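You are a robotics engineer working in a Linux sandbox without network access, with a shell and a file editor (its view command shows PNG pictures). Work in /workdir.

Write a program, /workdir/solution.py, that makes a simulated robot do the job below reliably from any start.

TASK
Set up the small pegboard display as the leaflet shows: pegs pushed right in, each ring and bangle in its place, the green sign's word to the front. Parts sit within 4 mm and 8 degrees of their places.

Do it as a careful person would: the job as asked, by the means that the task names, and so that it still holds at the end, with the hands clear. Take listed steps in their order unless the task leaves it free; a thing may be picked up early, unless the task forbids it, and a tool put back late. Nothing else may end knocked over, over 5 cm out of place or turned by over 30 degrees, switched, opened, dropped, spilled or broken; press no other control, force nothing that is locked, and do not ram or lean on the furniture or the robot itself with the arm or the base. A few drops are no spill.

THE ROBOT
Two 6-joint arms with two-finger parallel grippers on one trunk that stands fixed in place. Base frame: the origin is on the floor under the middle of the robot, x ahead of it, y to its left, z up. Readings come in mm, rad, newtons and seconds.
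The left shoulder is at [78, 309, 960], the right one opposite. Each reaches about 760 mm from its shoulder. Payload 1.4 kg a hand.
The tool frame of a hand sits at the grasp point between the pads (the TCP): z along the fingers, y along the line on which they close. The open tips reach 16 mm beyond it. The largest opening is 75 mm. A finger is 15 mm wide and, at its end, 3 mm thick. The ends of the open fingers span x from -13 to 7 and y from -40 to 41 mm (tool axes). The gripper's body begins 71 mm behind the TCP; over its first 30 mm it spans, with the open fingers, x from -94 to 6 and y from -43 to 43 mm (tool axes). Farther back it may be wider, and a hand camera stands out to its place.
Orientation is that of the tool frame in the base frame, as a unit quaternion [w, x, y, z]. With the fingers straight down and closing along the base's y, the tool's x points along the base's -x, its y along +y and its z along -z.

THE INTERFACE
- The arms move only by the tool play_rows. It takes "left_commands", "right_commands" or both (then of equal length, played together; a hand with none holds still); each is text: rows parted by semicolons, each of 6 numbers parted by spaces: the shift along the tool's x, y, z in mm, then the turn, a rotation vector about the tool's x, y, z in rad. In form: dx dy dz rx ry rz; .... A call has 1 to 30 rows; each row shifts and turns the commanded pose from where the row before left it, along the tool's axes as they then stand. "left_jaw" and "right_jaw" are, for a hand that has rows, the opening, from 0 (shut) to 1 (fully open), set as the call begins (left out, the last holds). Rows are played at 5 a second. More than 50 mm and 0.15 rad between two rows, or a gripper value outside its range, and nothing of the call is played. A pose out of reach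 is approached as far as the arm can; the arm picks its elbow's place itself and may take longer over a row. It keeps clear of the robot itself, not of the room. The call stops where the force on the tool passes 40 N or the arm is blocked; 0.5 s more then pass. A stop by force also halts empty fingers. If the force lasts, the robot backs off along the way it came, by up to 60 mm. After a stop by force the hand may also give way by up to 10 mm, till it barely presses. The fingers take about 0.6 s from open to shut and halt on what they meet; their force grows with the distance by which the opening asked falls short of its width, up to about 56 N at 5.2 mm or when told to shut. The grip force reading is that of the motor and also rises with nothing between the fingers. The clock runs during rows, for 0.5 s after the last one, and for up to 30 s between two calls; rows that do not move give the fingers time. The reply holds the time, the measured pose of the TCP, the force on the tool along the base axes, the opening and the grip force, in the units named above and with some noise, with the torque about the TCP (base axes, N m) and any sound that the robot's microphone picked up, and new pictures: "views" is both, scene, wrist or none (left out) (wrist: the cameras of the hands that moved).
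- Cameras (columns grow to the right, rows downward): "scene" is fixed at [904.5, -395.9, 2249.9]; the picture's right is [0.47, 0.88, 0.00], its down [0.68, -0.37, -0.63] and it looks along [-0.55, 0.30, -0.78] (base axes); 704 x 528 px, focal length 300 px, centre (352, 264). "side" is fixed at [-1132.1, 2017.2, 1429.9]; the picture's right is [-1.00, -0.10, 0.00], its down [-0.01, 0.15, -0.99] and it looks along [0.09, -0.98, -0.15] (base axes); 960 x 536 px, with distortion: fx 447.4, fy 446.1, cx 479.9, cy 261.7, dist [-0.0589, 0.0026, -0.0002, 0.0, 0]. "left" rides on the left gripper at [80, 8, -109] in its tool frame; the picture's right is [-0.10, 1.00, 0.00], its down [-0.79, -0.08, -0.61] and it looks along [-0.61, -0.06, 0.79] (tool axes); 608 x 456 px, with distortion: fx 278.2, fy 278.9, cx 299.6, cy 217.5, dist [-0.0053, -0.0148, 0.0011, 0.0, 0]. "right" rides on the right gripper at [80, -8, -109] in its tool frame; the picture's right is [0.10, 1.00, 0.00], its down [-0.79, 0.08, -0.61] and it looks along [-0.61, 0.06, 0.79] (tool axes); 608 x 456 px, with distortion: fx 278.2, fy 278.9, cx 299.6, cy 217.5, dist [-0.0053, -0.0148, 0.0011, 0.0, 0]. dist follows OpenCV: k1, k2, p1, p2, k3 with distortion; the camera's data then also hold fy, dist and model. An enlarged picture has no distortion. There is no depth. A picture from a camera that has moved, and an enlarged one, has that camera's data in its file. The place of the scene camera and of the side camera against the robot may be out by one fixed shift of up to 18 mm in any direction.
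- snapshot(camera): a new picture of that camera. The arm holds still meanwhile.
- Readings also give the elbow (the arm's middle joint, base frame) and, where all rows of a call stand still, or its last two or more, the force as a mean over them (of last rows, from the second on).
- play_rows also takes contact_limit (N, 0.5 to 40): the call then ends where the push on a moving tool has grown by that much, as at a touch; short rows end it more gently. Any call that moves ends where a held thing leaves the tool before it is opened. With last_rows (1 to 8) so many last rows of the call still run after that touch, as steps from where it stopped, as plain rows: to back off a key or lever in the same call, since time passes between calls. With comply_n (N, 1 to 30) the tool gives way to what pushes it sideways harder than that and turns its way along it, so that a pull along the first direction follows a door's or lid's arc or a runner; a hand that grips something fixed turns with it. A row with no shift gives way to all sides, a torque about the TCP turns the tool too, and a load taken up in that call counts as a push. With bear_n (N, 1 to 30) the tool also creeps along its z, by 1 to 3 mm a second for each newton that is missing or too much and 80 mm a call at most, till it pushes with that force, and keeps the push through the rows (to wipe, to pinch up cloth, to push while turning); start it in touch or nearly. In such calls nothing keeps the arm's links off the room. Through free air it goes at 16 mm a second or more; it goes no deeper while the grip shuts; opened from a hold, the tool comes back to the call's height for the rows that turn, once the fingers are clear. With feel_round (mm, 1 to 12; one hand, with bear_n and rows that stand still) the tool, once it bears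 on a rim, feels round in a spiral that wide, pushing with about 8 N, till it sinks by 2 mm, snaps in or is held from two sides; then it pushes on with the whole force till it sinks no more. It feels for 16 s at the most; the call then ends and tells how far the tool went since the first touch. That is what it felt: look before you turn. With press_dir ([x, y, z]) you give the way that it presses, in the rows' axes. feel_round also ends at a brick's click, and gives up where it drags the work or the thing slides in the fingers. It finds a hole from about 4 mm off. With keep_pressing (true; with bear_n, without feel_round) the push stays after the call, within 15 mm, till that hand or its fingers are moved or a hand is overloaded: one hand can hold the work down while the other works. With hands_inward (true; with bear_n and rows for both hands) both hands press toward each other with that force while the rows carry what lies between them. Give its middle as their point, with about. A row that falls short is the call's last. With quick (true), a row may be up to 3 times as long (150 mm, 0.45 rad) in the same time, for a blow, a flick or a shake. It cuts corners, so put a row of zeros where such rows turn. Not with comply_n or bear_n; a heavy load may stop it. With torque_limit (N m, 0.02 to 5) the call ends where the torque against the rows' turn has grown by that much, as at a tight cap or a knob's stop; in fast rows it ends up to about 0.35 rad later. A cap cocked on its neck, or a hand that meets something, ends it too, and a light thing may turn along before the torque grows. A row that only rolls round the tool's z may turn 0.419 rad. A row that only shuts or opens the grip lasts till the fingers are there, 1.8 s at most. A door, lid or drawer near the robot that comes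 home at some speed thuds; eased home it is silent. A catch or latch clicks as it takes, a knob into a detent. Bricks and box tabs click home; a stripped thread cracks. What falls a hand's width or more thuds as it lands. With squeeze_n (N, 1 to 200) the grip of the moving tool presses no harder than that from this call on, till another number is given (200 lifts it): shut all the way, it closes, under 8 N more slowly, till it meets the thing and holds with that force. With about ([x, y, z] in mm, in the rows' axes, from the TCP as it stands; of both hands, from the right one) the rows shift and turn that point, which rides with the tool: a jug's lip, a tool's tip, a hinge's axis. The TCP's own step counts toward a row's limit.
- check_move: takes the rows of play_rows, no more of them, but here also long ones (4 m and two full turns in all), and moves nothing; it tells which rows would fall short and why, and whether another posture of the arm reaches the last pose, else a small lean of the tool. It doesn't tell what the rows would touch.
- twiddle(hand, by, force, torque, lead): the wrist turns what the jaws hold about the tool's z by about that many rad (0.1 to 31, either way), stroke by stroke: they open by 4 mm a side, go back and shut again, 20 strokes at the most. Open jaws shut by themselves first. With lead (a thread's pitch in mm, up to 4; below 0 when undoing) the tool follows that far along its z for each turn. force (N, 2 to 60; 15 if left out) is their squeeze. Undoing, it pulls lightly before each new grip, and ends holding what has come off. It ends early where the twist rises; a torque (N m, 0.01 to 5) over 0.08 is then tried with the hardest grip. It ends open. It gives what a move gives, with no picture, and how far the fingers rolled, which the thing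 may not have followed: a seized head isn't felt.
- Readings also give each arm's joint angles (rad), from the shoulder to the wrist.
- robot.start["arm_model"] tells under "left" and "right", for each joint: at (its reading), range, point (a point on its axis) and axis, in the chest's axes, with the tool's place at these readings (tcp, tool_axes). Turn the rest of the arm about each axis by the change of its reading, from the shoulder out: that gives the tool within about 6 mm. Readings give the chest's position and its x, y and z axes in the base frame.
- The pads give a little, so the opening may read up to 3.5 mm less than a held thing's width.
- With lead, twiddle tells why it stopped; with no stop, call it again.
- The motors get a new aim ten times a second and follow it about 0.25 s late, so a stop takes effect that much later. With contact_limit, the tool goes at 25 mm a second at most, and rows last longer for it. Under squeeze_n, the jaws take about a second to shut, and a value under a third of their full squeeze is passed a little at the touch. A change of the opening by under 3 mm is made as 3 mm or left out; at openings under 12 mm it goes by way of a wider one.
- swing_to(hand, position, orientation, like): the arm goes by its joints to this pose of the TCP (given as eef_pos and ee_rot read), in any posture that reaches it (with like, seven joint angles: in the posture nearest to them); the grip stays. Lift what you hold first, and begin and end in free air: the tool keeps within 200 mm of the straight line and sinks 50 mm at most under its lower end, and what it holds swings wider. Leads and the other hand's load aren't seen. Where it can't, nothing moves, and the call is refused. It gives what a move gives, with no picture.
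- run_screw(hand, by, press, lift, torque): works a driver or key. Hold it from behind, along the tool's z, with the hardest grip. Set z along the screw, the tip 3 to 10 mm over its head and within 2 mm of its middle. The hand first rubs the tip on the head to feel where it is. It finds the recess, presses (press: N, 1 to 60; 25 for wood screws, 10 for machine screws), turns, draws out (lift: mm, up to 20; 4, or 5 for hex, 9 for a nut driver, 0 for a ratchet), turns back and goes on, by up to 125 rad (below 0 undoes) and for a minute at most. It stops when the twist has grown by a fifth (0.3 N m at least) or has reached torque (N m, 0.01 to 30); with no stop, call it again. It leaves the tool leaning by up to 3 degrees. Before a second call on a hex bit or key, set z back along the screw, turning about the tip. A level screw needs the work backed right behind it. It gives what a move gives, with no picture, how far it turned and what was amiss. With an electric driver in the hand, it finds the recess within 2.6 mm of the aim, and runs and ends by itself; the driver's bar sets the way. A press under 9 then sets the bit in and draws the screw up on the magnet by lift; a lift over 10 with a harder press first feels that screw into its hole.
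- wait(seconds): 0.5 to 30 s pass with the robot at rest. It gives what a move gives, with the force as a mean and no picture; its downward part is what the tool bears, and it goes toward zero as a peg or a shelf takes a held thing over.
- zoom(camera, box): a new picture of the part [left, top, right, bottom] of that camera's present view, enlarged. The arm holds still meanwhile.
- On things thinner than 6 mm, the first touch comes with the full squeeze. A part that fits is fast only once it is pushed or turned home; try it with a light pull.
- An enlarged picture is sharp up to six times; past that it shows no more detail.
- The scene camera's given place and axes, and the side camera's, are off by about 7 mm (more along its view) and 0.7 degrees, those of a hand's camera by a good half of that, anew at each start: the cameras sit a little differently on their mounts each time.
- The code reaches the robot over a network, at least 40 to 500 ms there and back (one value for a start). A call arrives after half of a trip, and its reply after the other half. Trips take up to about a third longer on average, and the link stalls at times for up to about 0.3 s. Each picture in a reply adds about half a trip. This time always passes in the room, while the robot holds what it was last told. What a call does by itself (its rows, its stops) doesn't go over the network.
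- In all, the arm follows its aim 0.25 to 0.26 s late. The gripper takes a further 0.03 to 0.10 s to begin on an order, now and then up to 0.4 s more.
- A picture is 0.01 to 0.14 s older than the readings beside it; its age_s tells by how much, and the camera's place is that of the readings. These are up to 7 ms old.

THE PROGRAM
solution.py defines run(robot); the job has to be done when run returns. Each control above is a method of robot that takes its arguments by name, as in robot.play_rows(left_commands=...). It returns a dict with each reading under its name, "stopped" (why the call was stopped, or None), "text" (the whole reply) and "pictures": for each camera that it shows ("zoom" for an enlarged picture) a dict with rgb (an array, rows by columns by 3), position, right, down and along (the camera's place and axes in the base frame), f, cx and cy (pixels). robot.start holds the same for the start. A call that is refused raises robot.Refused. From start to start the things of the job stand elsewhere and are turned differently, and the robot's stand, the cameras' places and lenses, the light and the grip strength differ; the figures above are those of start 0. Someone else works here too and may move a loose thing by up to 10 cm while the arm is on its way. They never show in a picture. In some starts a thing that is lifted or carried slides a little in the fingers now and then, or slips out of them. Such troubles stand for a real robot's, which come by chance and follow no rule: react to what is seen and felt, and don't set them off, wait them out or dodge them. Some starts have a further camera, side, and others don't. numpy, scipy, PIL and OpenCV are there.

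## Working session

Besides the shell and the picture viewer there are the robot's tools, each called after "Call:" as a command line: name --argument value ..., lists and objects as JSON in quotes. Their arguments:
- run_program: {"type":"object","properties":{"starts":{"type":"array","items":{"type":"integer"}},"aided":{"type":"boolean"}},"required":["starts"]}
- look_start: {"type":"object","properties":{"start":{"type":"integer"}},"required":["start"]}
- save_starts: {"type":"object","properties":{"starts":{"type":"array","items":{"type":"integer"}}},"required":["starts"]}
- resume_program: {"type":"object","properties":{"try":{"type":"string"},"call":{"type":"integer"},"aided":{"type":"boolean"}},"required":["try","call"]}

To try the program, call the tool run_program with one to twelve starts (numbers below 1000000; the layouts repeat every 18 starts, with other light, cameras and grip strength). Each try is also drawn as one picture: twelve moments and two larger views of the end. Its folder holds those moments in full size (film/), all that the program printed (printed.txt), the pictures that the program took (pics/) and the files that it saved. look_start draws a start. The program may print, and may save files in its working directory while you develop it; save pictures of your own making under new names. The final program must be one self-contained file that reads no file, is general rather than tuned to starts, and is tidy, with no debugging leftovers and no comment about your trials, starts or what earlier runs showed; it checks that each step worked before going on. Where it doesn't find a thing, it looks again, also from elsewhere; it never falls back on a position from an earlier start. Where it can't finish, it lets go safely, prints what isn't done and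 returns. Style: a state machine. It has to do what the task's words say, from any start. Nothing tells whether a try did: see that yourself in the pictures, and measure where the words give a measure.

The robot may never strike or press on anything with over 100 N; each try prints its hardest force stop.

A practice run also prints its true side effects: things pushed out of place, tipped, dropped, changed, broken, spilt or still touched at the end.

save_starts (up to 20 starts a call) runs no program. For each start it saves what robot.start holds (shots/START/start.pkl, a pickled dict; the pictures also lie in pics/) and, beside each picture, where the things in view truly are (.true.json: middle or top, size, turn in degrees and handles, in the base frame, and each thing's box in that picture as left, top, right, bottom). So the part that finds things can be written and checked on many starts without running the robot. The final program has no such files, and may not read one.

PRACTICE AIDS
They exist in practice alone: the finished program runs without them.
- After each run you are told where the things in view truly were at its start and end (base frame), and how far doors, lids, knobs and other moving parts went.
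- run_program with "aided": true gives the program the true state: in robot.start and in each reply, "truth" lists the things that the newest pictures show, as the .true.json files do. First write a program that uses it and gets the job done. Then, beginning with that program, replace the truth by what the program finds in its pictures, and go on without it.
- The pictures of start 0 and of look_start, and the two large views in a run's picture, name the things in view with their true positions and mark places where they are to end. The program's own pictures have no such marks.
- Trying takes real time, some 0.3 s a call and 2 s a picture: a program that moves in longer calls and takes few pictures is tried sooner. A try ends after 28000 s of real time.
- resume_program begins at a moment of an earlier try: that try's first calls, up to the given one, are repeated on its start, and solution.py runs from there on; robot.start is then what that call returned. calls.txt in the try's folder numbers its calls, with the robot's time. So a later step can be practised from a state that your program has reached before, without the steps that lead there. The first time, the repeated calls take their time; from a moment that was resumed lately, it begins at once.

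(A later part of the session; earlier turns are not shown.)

View /workdir/runs/036_start11/film.png

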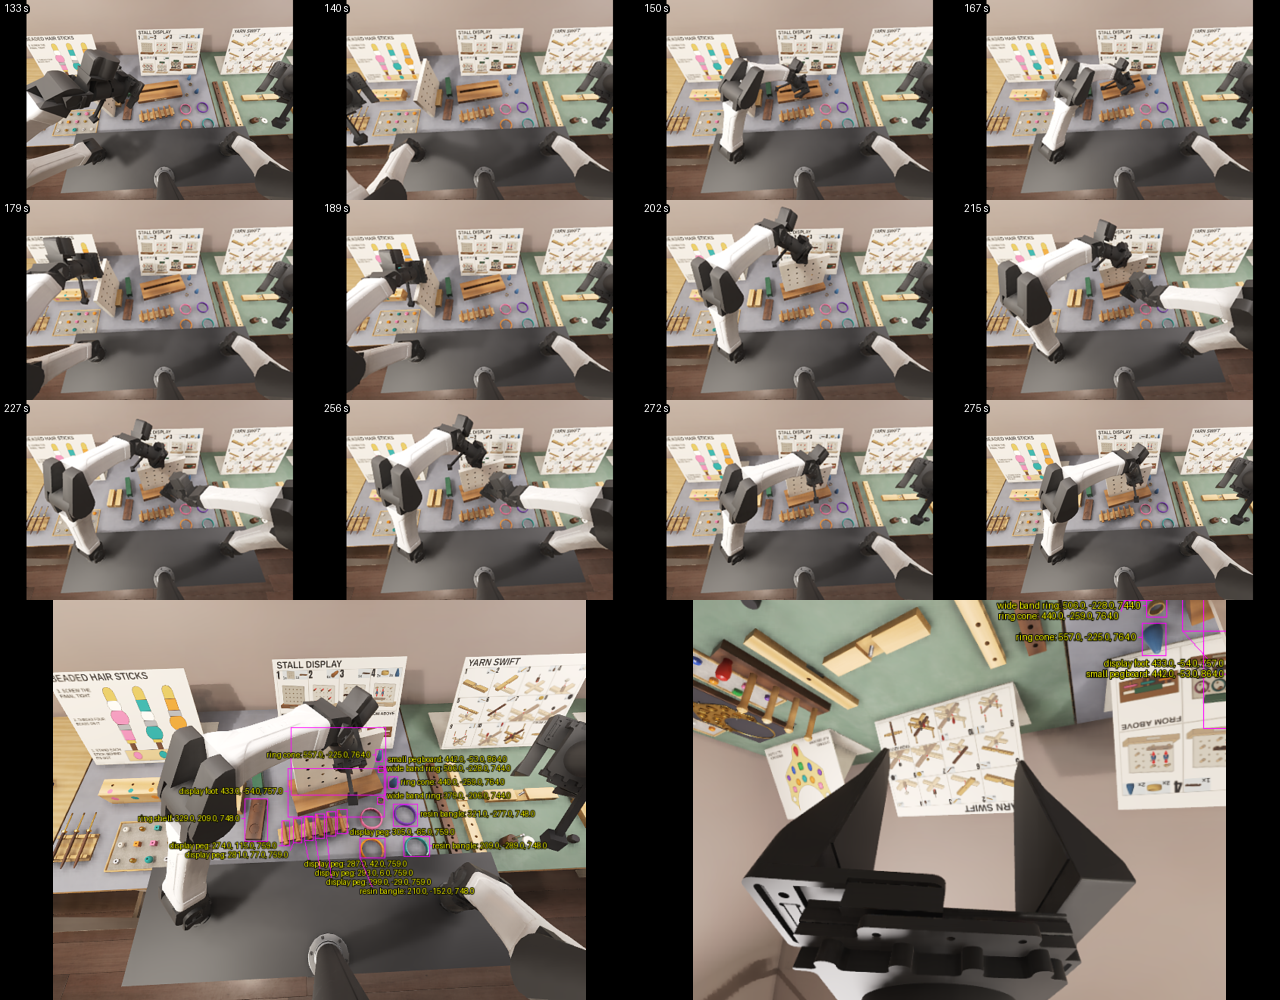

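```bash
cd /workdir; wc -l dev/*.py
```

```text
   248 dev/act.py
   216 dev/cal.py
   521 dev/core.py
   105 dev/dbg.py
   186 dev/find.py
   443 dev/job.py
   531 dev/plan.py
    25 dev/rec.py
   223 dev/see.py
    39 dev/tmplook.py
    17 dev/tmpsurvey.py
    38 dev/tmpx.py
  2592 total
```

```bash
cd /workdir; cat dev/core.py
```

```text
import cv2
import numpy as np
from scipy.optimize import least_squares
from scipy.spatial.transform import Rotation

TABLE = 740.0
UP = np.array([0.0, 0.0, 1.0])


# ---------------------------------------------------------------- geometry

def pose(R=None, p=None):
    T = np.eye(4)
    if R is not None:
        T[:3, :3] = R
    if p is not None:
        T[:3, 3] = p
    return T


def shift(x=0.0, y=0.0, z=0.0):
    return pose(p=[x, y, z])


def rot(vector):
    return cv2.Rodrigues(np.asarray(vector, float))[0]


def log(R):
    return Rotation.from_matrix(R).as_rotvec()


def turn(axis, degrees):
    return pose(rot(np.eye(3)["xyz".index(axis)] * np.radians(degrees)))


def inv(T):
    return np.linalg.inv(T)


def apply(T, points):
    return np.asarray(points, float) @ T[:3, :3].T + T[:3, 3]


def moved(T, by):
    """The pose T shifted along the base axes."""
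    return pose(p=by) @ T


def unit(v):
    return v / np.maximum(np.linalg.norm(v, axis=-1, keepdims=True), 1e-9)


def wrap(angle):
    return (angle + np.pi) % (2 * np.pi) - np.pi


def yaw_of(T):
    return np.degrees(np.arctan2(T[1, 0], T[0, 0]))


def angle_between(a, b):
    return np.degrees(np.arccos(np.clip(unit(a) @ unit(b), -1, 1)))


def hand(heading, pitch, roll=0.0):
    """Tool orientation: fingers leaning by pitch from straight down toward the heading."""
    return turn("z", heading) @ turn("y", 180 - pitch) @ turn("z", roll)


def between(A, B, step=4.0, angle=0.03):
    """Poses on the straight way from A (left out) to B."""
    w, d = log(A[:3, :3].T @ B[:3, :3]), B[:3, 3] - A[:3, 3]
    n = max(1, int(np.ceil(max(np.linalg.norm(d) / step, np.linalg.norm(w) / angle))))
    return [pose(A[:3, :3] @ rot(w * k / n), A[:3, 3] + d * k / n) for k in range(1, n + 1)]


# ---------------------------------------------------------------- kinematics

JOINTS = [0, 1, 3, 4, 5, 6]
LOW = np.array([-2.5, -1.535, 0.30, -1.535, 0.035, -2.059])
HIGH = np.array([2.5, 2.059, 3.054, 1.535, 3.106, 2.059])
SHOULDER, UPPER, FOREARM, CRANK, WRIST, REACH, OFFSET = 20.0, 264.0, 252.2, 0.2402, 74.0, 166.4, 44.0


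def chain(base, q):
    """Joint points, joint axes and tool pose for joint angles q (..., 6) of an arm with this base pose."""
    q = np.asarray(q, float)
    c, s = np.cos(q[..., :1]), np.sin(q[..., :1])
    out, side = np.concatenate([c, s, 0 * c], -1), np.concatenate([-s, c, 0 * c], -1)

    def lean(a):
        return out * np.sin(a)[..., None] + UP * np.cos(a)[..., None]

    a = q[..., 1] + q[..., 2] + q[..., 3]
    shoulder = SHOULDER * out
    elbow = shoulder + UPPER * lean(q[..., 1])
    knuckle = elbow + FOREARM * lean(q[..., 1] + q[..., 2] - CRANK)
    z1, x1 = lean(a), lean(a + np.pi / 2)
    wrist = knuckle + WRIST * z1
    c, s = np.sin(q[..., 4:5]), -np.cos(q[..., 4:5])
    y1, z = side * c + z1 * s, z1 * c - side * s
    c, s = np.cos(q[..., 5:]), np.sin(q[..., 5:])
    x, y = x1 * c + y1 * s, y1 * c - x1 * s
    T = np.zeros(q.shape[:-1] + (4, 4))
    T[..., :3, :] = np.stack([x, y, z, wrist + REACH * z + OFFSET * x], -1)
    T[..., 3, 3] = 1
    points = np.stack([0 * out, shoulder, elbow, knuckle, wrist, wrist], -2)
    return apply(base, points), np.stack([UP + 0 * out, side, side, side, x1, z], -2) @ base[:3, :3].T, base @ T


def forward(base, q):
    return chain(base, q)[2]


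def jacobian(base, q, point=None):
    points, axes, T = chain(base, q)
    point = T[:3, 3] if point is None else point
    return np.vstack([np.cross(axes, point - points).T, axes.T])


def inverse(base, T):
    """Joint angles for tool poses T (..., 4, 4); out of reach they break the elbow's limit."""
    T = inv(base) @ T
    x, z = T[..., :3, 0], T[..., :3, 2]
    w = T[..., :3, 3] - REACH * z - OFFSET * x
    q0 = np.arctan2(w[..., 1], w[..., 0])
    out = np.stack([np.cos(q0), np.sin(q0), 0 * q0], -1)
    side = np.cross(UP, out)
    b = np.arcsin(np.clip(-(z * side).sum(-1), -1, 1))
    a = np.arctan2((z * out).sum(-1), z[..., 2])
    z1 = out * np.sin(a)[..., None] + UP * np.cos(a)[..., None]
    y1 = side * np.cos(b)[..., None] + z1 * np.sin(b)[..., None]
    q5 = np.arctan2((x * y1).sum(-1), (x * np.cross(side, z1)).sum(-1))
    k = w - WRIST * z1
    r, h = (k * out).sum(-1) - SHOULDER, k[..., 2]
    bend = np.arccos(np.clip((r * r + h * h - UPPER ** 2 - FOREARM ** 2) / (2 * UPPER * FOREARM), -1, 1))
    q1 = np.arctan2(r, h) - np.arctan2(FOREARM * np.sin(bend), UPPER + FOREARM * np.cos(bend))
    return np.stack([q0, q1, bend + CRANK, wrap(a - q1 - bend - CRANK), b + np.pi / 2, q5], -1)


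def slack(q):
    """Distance in rad from the nearest joint limit; the stretched elbow counts as one."""
    return np.minimum(q - LOW - [0, 0, 0.15, 0, 0.1, 0], HIGH - q - [0, 0, 0, 0, 0.1, 0]).min(-1)


def gravity(base, q):
    """Torque (N m) of the arm's own weight on each joint."""
    points, axes, T = chain(base, q)
    tool = T[..., :3, 3] - 30 * T[..., :3, 0] - 100 * T[..., :3, 2]
    middles = [(points[..., i, :] + points[..., i + 1, :]) / 2 for i in range(1, 5)] + [tool]
    torque = np.zeros(np.shape(q))
    for last, (mass, middle) in enumerate(zip((1.2, 1.0, 0.45, 0.4, 0.7), middles), 1):
        arm = np.cross(middle[..., None, :] - points, -9.81e-3 * mass * UP)
        torque += (arm * axes).sum(-1) * (np.arange(6) <= last)
    return torque


# ---------------------------------------------------------------- collision model

FIN = np.array([(-3, 12, 4), (2, 12, 4), (-8, 3, 5), (1, 3, 5), (-14, -9, 6), (0, -9, 6), (-22, -22, 7),
                (-2, -22, 7), (-32, -37, 9), (-3, -37, 9), (-50, -53, 11), (-27, -55, 11), (-5, -55, 11),
                (-82, -67, 12), (-62, -65, 12)], float)
PALM = np.array([(x, y, -82, 13) for x in (-82, -58, -32, -7) for y in (-31, 0, 31)]
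                + [(-44, 0, -115, 32), (-44, 0, -150, 32), (-44, 0, -180, 32), (-82, 0, -102, 15),
                   (20, 0, -105, 13), (55, 0, -115, 13), (96, 0, -126, 24)], float)


def hand_balls(gap):
    """Spheres (x, y, z, radius) in the tool frame that stand for the gripper and its camera."""
    fins = [np.c_[FIN[:, 0], s * (gap / 2 + FIN[:, 2] * 0.9 - 2), FIN[:, 1:]] for s in (-1, 1)]
    return np.vstack(fins + [PALM])


def arm_balls(base, q, balls):
    """Centres (..., n, 3) and radii of the arm's spheres together with the tool's spheres."""
    points, axes, T = chain(base, q)
    shoulder, elbow, knuckle, wrist = (points[..., i, :] for i in (1, 2, 3, 4))
    links = ([shoulder + (elbow - shoulder) * t for t in (0.1, 0.4, 0.7, 1.0)]
             + [elbow + (knuckle - elbow) * t for t in (0.25, 0.5, 0.75, 1.0)]
             + [wrist - 62 * axes[..., 4, :], (wrist + knuckle) / 2 - 45 * axes[..., 4, :]])
    tool = np.einsum("...ij,nj->...ni", T[..., :3, :3], balls[:, :3]) + T[..., None, :3, 3]
    return np.concatenate([np.stack(links, -2), tool], -2), np.r_[[45] * 4, [40] * 4, 42, 30, balls[:, 3]]


class Box:
    """A solid box, given by the pose of its middle and its half size."""

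    def __init__(self, T, half):
        self.pose, self.half = T, np.array(half, float)
        span = np.abs(T[:3, :3]) @ self.half
        self.low, self.high = T[:3, 3] - span, T[:3, 3] + span

    def beyond(self, local):
        return np.abs(local) - self.half

    def distance(self, points):
        d = self.beyond((points - self.pose[:3, 3]) @ self.pose[:3, :3])
        return np.linalg.norm(np.maximum(d, 0), axis=-1) + np.minimum(d.max(-1), 0)

    def balls(self, radius):
        """Spheres that fill the solid."""
        radius = min(radius, max(self.half))
        ticks = [np.linspace(-1, 1, int(np.ceil(max(h - radius, 0) * 1.6 / radius)) + 1) * max(h - radius, 0)
                 for h in self.half]
        grid = apply(self.pose, np.stack(np.meshgrid(*ticks), -1).reshape(-1, 3))
        return np.c_[grid, np.full(len(grid), radius)][self.distance(grid) < 0]

    def hides(self, eye, points):
        """Which points have the box between them and the eye."""
        start = apply(inv(self.pose), eye)
        way = apply(inv(self.pose), points) - start
        way = np.where(np.abs(way) < 1e-9, 1e-9, way)
        a, b = (-self.half - start) / way, (self.half - start) / way
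        enter, leave = np.minimum(a, b).max(1), np.maximum(a, b).min(1)
        return (enter < leave) & (leave > 0) & (enter < 0.995)


class Can(Box):
    """A solid cylinder about z."""

    def beyond(self, local):
        return np.stack([np.hypot(local[..., 0], local[..., 1]), np.abs(local[..., 2])], -1) - self.half[1:]


def least_distance(centres, radii, solids):
    """Least distance of spheres (..., n) from the solids; only the near ones are looked at."""
    flat = centres.reshape(-1, len(radii), 3)
    low, high = flat.min(0) - radii[:, None] - 30, flat.max(0) + radii[:, None] + 30
    least = np.full(centres.shape[:-2], 30.0)
    for solid in solids:
        near = np.all((solid.high > low) & (solid.low < high), 1)
        if near.any():
            least = np.minimum(least, (solid.distance(centres[..., near, :]) - radii[near]).min(-1))
    return least


TRUNK = [Box(shift(0, 0, 830), (162, 520, 28)), Box(shift(-60, 0, 1200), (55, 70, 330)),
         Box(shift(60, 300, 900), (50, 50, 65)), Box(shift(60, -300, 900), (50, 50, 65))]


# ---------------------------------------------------------------- one arm

class Trouble(Exception):
    """A step could not be done as planned."""


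BAND = np.array([3.0, 12.5, 6.0, 11.0, 7.5, 5.5]) / 1000
STIFFNESS = np.array([80.0, 80.0, 80.0, 10.0, 10.0, 10.0])


class Arm:
    """One arm. Poses given to it and taken from it are true ones: readings plus the calibrated errors."""

    def __init__(self, robot, name):
        self.robot, self.name = robot, name
        self.sign = 1 if name == "left" else -1
        self.base = self.stand = shift(60.0, 300.0 * self.sign, round(robot.start["chest position"][2]))
        self.offset, self.play, self.flex = np.zeros(6), np.zeros(6), np.zeros(6)
        self.bias, self.way = np.zeros(6), np.zeros(6)
        self.other, self.read, self.grey = None, None, np.zeros(3)
        self.load, self.forces = np.zeros((0, 4)), {}
        self.update(robot.start)
        self.command = forward(self.stand, self.read)
        picture = robot.start["pictures"][name]
        self.mount = inv(self.command) @ camera_pose(picture)

    def update(self, reply):
        q = np.array(reply[self.name + "_joint angles"])[JOINTS]
        if self.name == "left":
            q = q * [-1, 1, 1, 1, -1, -1] + [0, 0, 0, 0, np.pi, 0]
        w, x, y, z = reply[self.name + "_ee_rot"]
        T = forward(self.stand, q)
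        miss = np.r_[reply[self.name + "_eef_pos"] - T[:3, 3],
                     log(Rotation.from_quat([x, y, z, w]).as_matrix() @ T[:3, :3].T)]
        weight = np.array([10, 10, 10, 1500, 1500, 1500.0])
        rows = np.vstack([jacobian(self.stand, q) * weight[:, None], np.eye(6) * 2500])
        q = q + np.linalg.lstsq(rows, np.r_[miss * weight, np.zeros(6)], rcond=None)[0]
        if self.read is not None:
            self.way = np.clip(self.way + (q - self.read) / 0.003, -1, 1)
        self.read = q
        self.gap = reply[self.name + "_finger_gap"]
        self.force = np.array(reply.get(self.name + "_mean force", reply[self.name + "_force"]))

    def effort(self, q):
        """Joint torques (N m) for the forces that the tool is to exert: (point of the tool, force) by name."""
        points, axes, T = chain(self.base, q)
        torque = np.zeros(np.shape(q))
        for point, force in self.forces.values():
            torque += (np.cross((T[..., :3, :3] @ point + T[..., :3, 3])[..., None, :] - points, force) * axes).sum(-1)
        return torque / 1000

    def strain(self, q, way, effort=None):
        """The side of its backlash that each joint lies on, and the torque on it."""
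        torque = gravity(self.base, q) - (self.effort(q) if effort is None else effort)
        return np.clip(torque / [0.1, 0.1, 0.1, 0.03, 0.03, 0.03] - way, -1, 1), torque

    def error(self, q, way, effort=None):
        side, torque = self.strain(q, way, effort)
        return self.offset + self.play * side + self.flex * torque

    def aim(self, read):
        """The command under which the joints stay at these readings."""
        return read + self.bias + self.effort(read) / STIFFNESS

    @property
    def lag(self):
        """How far the command lies beyond what holds the joints where they are."""
        return inverse(self.stand, self.command) - self.aim(self.read)

    @property
    def q(self):
        return self.read + self.error(self.read, self.way)

    @property
    def pose(self):
        return forward(self.base, self.q)

    def to_read(self, q, way=0.0):
        return q - self.error(q, way)

    def solve(self, T):
        return inverse(self.base, T)

    def room(self, q):
        """How far true joint angles q are from the limits, which hold for the readings."""
        return slack(self.to_read(q))

    def clearance(self, q, solids, gap=None, load=None):
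        """Least distance (mm) of the arm and what it holds from the solids, the table and the robot."""
        balls = hand_balls(self.gap if gap is None else gap)
        centres, radii = arm_balls(self.base, q, np.vstack([balls, self.load if load is None else load]))
        least = np.minimum((centres[..., 2] - radii).min(-1) - TABLE, least_distance(centres, radii, solids))
        centres, radii = arm_balls(self.stand, self.to_read(q), balls)
        least = np.minimum(least, least_distance(centres[..., 7:, :], radii[7:], TRUNK))
        own = np.linalg.norm(centres[..., 10:, None, :] - centres[..., None, :2, :], axis=-1)
        return np.minimum(least, (own - radii[10:, None] - radii[:2]).min((-1, -2)))

    def apart(self, q, gap=None, load=None, other=None):
        """Least distance from the other arm."""
        load = self.load if load is None else load
        mine, r = arm_balls(self.base, q, np.vstack([hand_balls(self.gap if gap is None else gap), load]))
        o = self.other
        theirs, s = arm_balls(o.base, o.q if other is None else other, np.vstack([hand_balls(o.gap), o.load]))
        square = (mine ** 2).sum(-1)[..., None] + (theirs ** 2).sum(-1) - 2 * mine @ theirs.T
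        return (np.sqrt(np.maximum(square, 0)) - r[:, None] - s).min((-1, -2))

    def route(self, goal, solids, margin=18.0, upright=None):
        """A free way through joint space to the goal, as a list of corners."""
        start = self.q

        def free(q):
            return np.minimum(self.clearance(q, solids), self.apart(q) - 15)

        ends = np.array([start, goal])
        near = np.minimum(free(ends) - 2, margin)

        def open_leg(a, b):
            n = int(np.abs(b - a).max() / 0.025) + 2
            for t in (np.linspace(0, 1, 7)[1:-1], np.linspace(0, 1, n)):
                q = a + (b - a) * t[:, None]
                need = np.minimum(margin, (near + 60 * np.abs(q[:, None] - ends).max(-1)).min(-1))
                if np.any(free(q) < need):
                    return False
                if upright is not None and np.any(forward(self.base, q)[:, 2, :3] @ upright < 0.77):
                    return False
            return True

        if open_leg(start, goal):
            return [goal]
        random = np.random.default_rng(1)
        trees = [[[start]], [[goal]]]
        for spread in (0.15, 0.3, 0.3, 0.5, 0.5, 0.8, 0.8):
            vias = start + (goal - start) * random.uniform(0, 1, (120, 1)) + random.normal(0, spread, (120, 6))
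            vias = vias[(self.room(vias) > 0.05) & (free(vias) > margin)]
            for via in sorted(vias, key=lambda v: np.linalg.norm(v - start) + np.linalg.norm(v - goal))[:40]:
                reached = []
                for tree in trees:
                    nearest = sorted(tree, key=lambda way: np.linalg.norm(way[-1] - via))[:3]
                    way = next((w for w in [tree[0]] + nearest[len(tree) == 1:] if open_leg(w[-1], via)), None)
                    if way is not None:
                        tree.append(way + [via])
                        reached.append(way)
                if len(reached) == 2:
                    return reached[0][1:] + [via] + reached[1][::-1]
        raise Trouble("no free way for the %s arm" % self.name)

    def rows(self, commands):
        """Text rows that take the commanded pose through the given commanded joint angles."""
        text, self.played = [], [self.command]
        for T in forward(self.stand, np.clip(commands, LOW + 0.004, HIGH - 0.004)):
            step = inv(self.command) @ T
            row = np.r_[step[:3, 3].round(3), log(step[:3, :3]).round(6)]
            self.command = self.command @ pose(rot(row[3:]), row[:3])
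            self.played.append(self.command)
            text.append(" ".join("%.6f" % v for v in row))
        return "; ".join(text)

    def spaced(self, commands, step, angle=0.12):
        """Commanded joint angles, evenly spaced so that no row is longer than the step."""
        path = [inverse(self.stand, self.command)]
        for q in commands:
            path += list(np.linspace(path[-1], q, int(np.abs(q - path[-1]).max() / 0.01) + 2)[1:])
        path = np.array(path)
        T = forward(self.stand, path)
        travel = np.linalg.norm(np.diff(T[:, :3, 3], axis=0), axis=1) / step
        swing = np.linalg.norm(np.diff(T[:, :3, :3], axis=0), axis=(1, 2)) / np.sqrt(2) / angle
        length = np.r_[0, np.cumsum(np.maximum(np.maximum(travel, swing), np.abs(np.diff(path, axis=0)).max(1) / 0.15))]
        n = max(1, int(np.ceil(length[-1])))
        ticks = np.arange(1, n + 1, dtype=float)
        if n > 2:
            ticks = np.r_[0.4, ticks[:-1], n - 0.5, n - 0.15, n]
        return np.stack([np.interp(ticks * length[-1] / n, length, path[:, j]) for j in range(6)], -1)

    def send(self, commands, **options):
        """Plays commanded joint angles; tells whether all of them ran."""
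        if "jaw" in options:
            options[self.name + "_jaw"] = float(np.clip(options.pop("jaw") / 75.0, 0, 1))
        for first in range(0, len(commands), 30):
            options[self.name + "_commands"] = self.rows(commands[first:first + 30])
            if not self.take(self.robot.play_rows(**options)):
                return False
        return True

    def take(self, reply):
        self.update(reply)
        self.other.update(reply)
        self.reply = reply
        if reply["stopped"] or "reach" in reply["text"]:
            self.command = forward(self.stand, self.read)
            return False
        return True

    def lead(self, path):
        """Commands for true joint angles: each joint is led by its friction in the way that it goes."""
        way, last, commands = self.way.copy(), self.q, []
        for q in path:
            way = np.clip(way + (q - last) / 0.003, -1, 1)
            last = q
            commands.append(self.aim(self.to_read(q, way)) + BAND * way)
        return commands, way

    def follow(self, path, step=35.0, learn=0.5, **options):
        """Moves through true joint angles; tells whether it got to the end without a stop."""
        dense = [self.q]
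        for q in path:
            dense += list(np.linspace(dense[-1], q, int(np.abs(q - dense[-1]).max() / 0.03) + 2)[1:])
        commands, way = self.lead(dense[1:])
        before = self.read
        if not self.send(self.spaced(commands, step), **options):
            return False
        sure = (np.abs(way) == 1) & (np.abs(self.read - before) > 0.01)
        self.bias += np.where(sure, learn * (self.lag - BAND * way), 0)
        self.way = np.where(sure, way, self.way)
        return True

    def line(self, goal, step=20.0, **options):
        """Moves the tool straight to a pose."""
        path = self.solve(np.array(between(self.pose, goal, 8.0, 0.05)))
        if self.room(path).min() < min(-0.02, self.room(self.q) - 0.02):
            raise Trouble("the %s arm does not reach" % self.name)
        return self.follow(path, step, **options)

    def go(self, goal, solids, step=40.0, **options):
        """Moves by a free way to a pose or to true joint angles."""
        goal = self.solve(goal) if np.ndim(goal) == 2 else np.asarray(goal, float)
        if self.room(goal) < -0.02:
            raise Trouble("the %s arm does not reach" % self.name)
        if not self.follow(self.route(goal, solids, **options), step):
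            raise Trouble("the %s arm was stopped on its way" % self.name)

    def rest(self, rows=0, **options):
        """Takes the lead off all joints, so that friction holds the arm where it is, and waits for some rows."""
        return self.send(list(self.spaced([self.aim(self.read)], 10.0)) + [self.aim(self.read)] * rows, **options)

    def settle(self, goal, point=(0, 0, 0), tolerance=0.7, lever=40.0, weights=None, tries=14):
        """Nudges single joints until a point of the tool is where the goal pose has it."""
        scale = np.diag([1, 1, 1, lever, lever, lever])
        if weights is not None:
            scale[:3, :3] = weights
        extra, misses = np.full(6, -0.002), []
        for _ in range(tries):
            T = self.pose
            here = apply(T, point)
            miss = scale @ np.r_[apply(goal, point) - here, log(goal[:3, :3] @ T[:3, :3].T)]
            misses.append(np.linalg.norm(miss))
            if misses[-1] < tolerance or (len(misses) > 4 and min(misses[-4:]) > max(0.8 * misses[-5], 2.0)):
                break
            rows = scale @ jacobian(self.base, self.q, here)
            choices = []
            for mask in SUBSETS:
                step = np.zeros(6)
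                step[mask] = np.linalg.lstsq(rows[:, mask], miss, rcond=None)[0]
                noise = (0.0012 * np.linalg.norm(rows[:, mask])) ** 2
                choices.append((np.sum((miss - rows @ step) ** 2) + 0.5 * noise + 1e3 * step @ step, step))
            step = min(choices, key=lambda c: c[0])[1]
            way, before = np.sign(step), self.read
            backlash = self.error(before, np.where(way == 0, self.way, way)) - self.error(before, self.way)
            command = self.aim(before + step - backlash) + way * (BAND + extra)
            if not self.send(self.spaced([command], 10.0)):
                return np.inf
            went = (self.read - before) * way
            short = np.abs(step - backlash) - went
            extra += np.where(way != 0, np.clip(np.where(went < 0.0005, 0.002, 0.5 * short), -0.002, 0.003), 0)
            self.bias += np.where((way != 0) & (went > 0.001), 0.25 * (self.lag - BAND * way), 0)
        else:
            T = self.pose
            miss = scale @ np.r_[apply(goal, point) - apply(T, point), log(goal[:3, :3] @ T[:3, :3].T)]
        return np.linalg.norm(miss)

    def grip(self, gap, squeeze=200, rows=5):
        """Sets the fingers while the arm stands still."""
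        self.rest(rows, jaw=gap, squeeze_n=squeeze)


SUBSETS = [np.array([bool(n >> j & 1) for j in range(6)]) for n in range(1, 64)]


def camera_pose(picture):
    axes = np.array([picture["right"], picture["down"], picture["along"]]).T
    return pose(Rotation.from_matrix(axes).as_matrix(), picture["position"])
```

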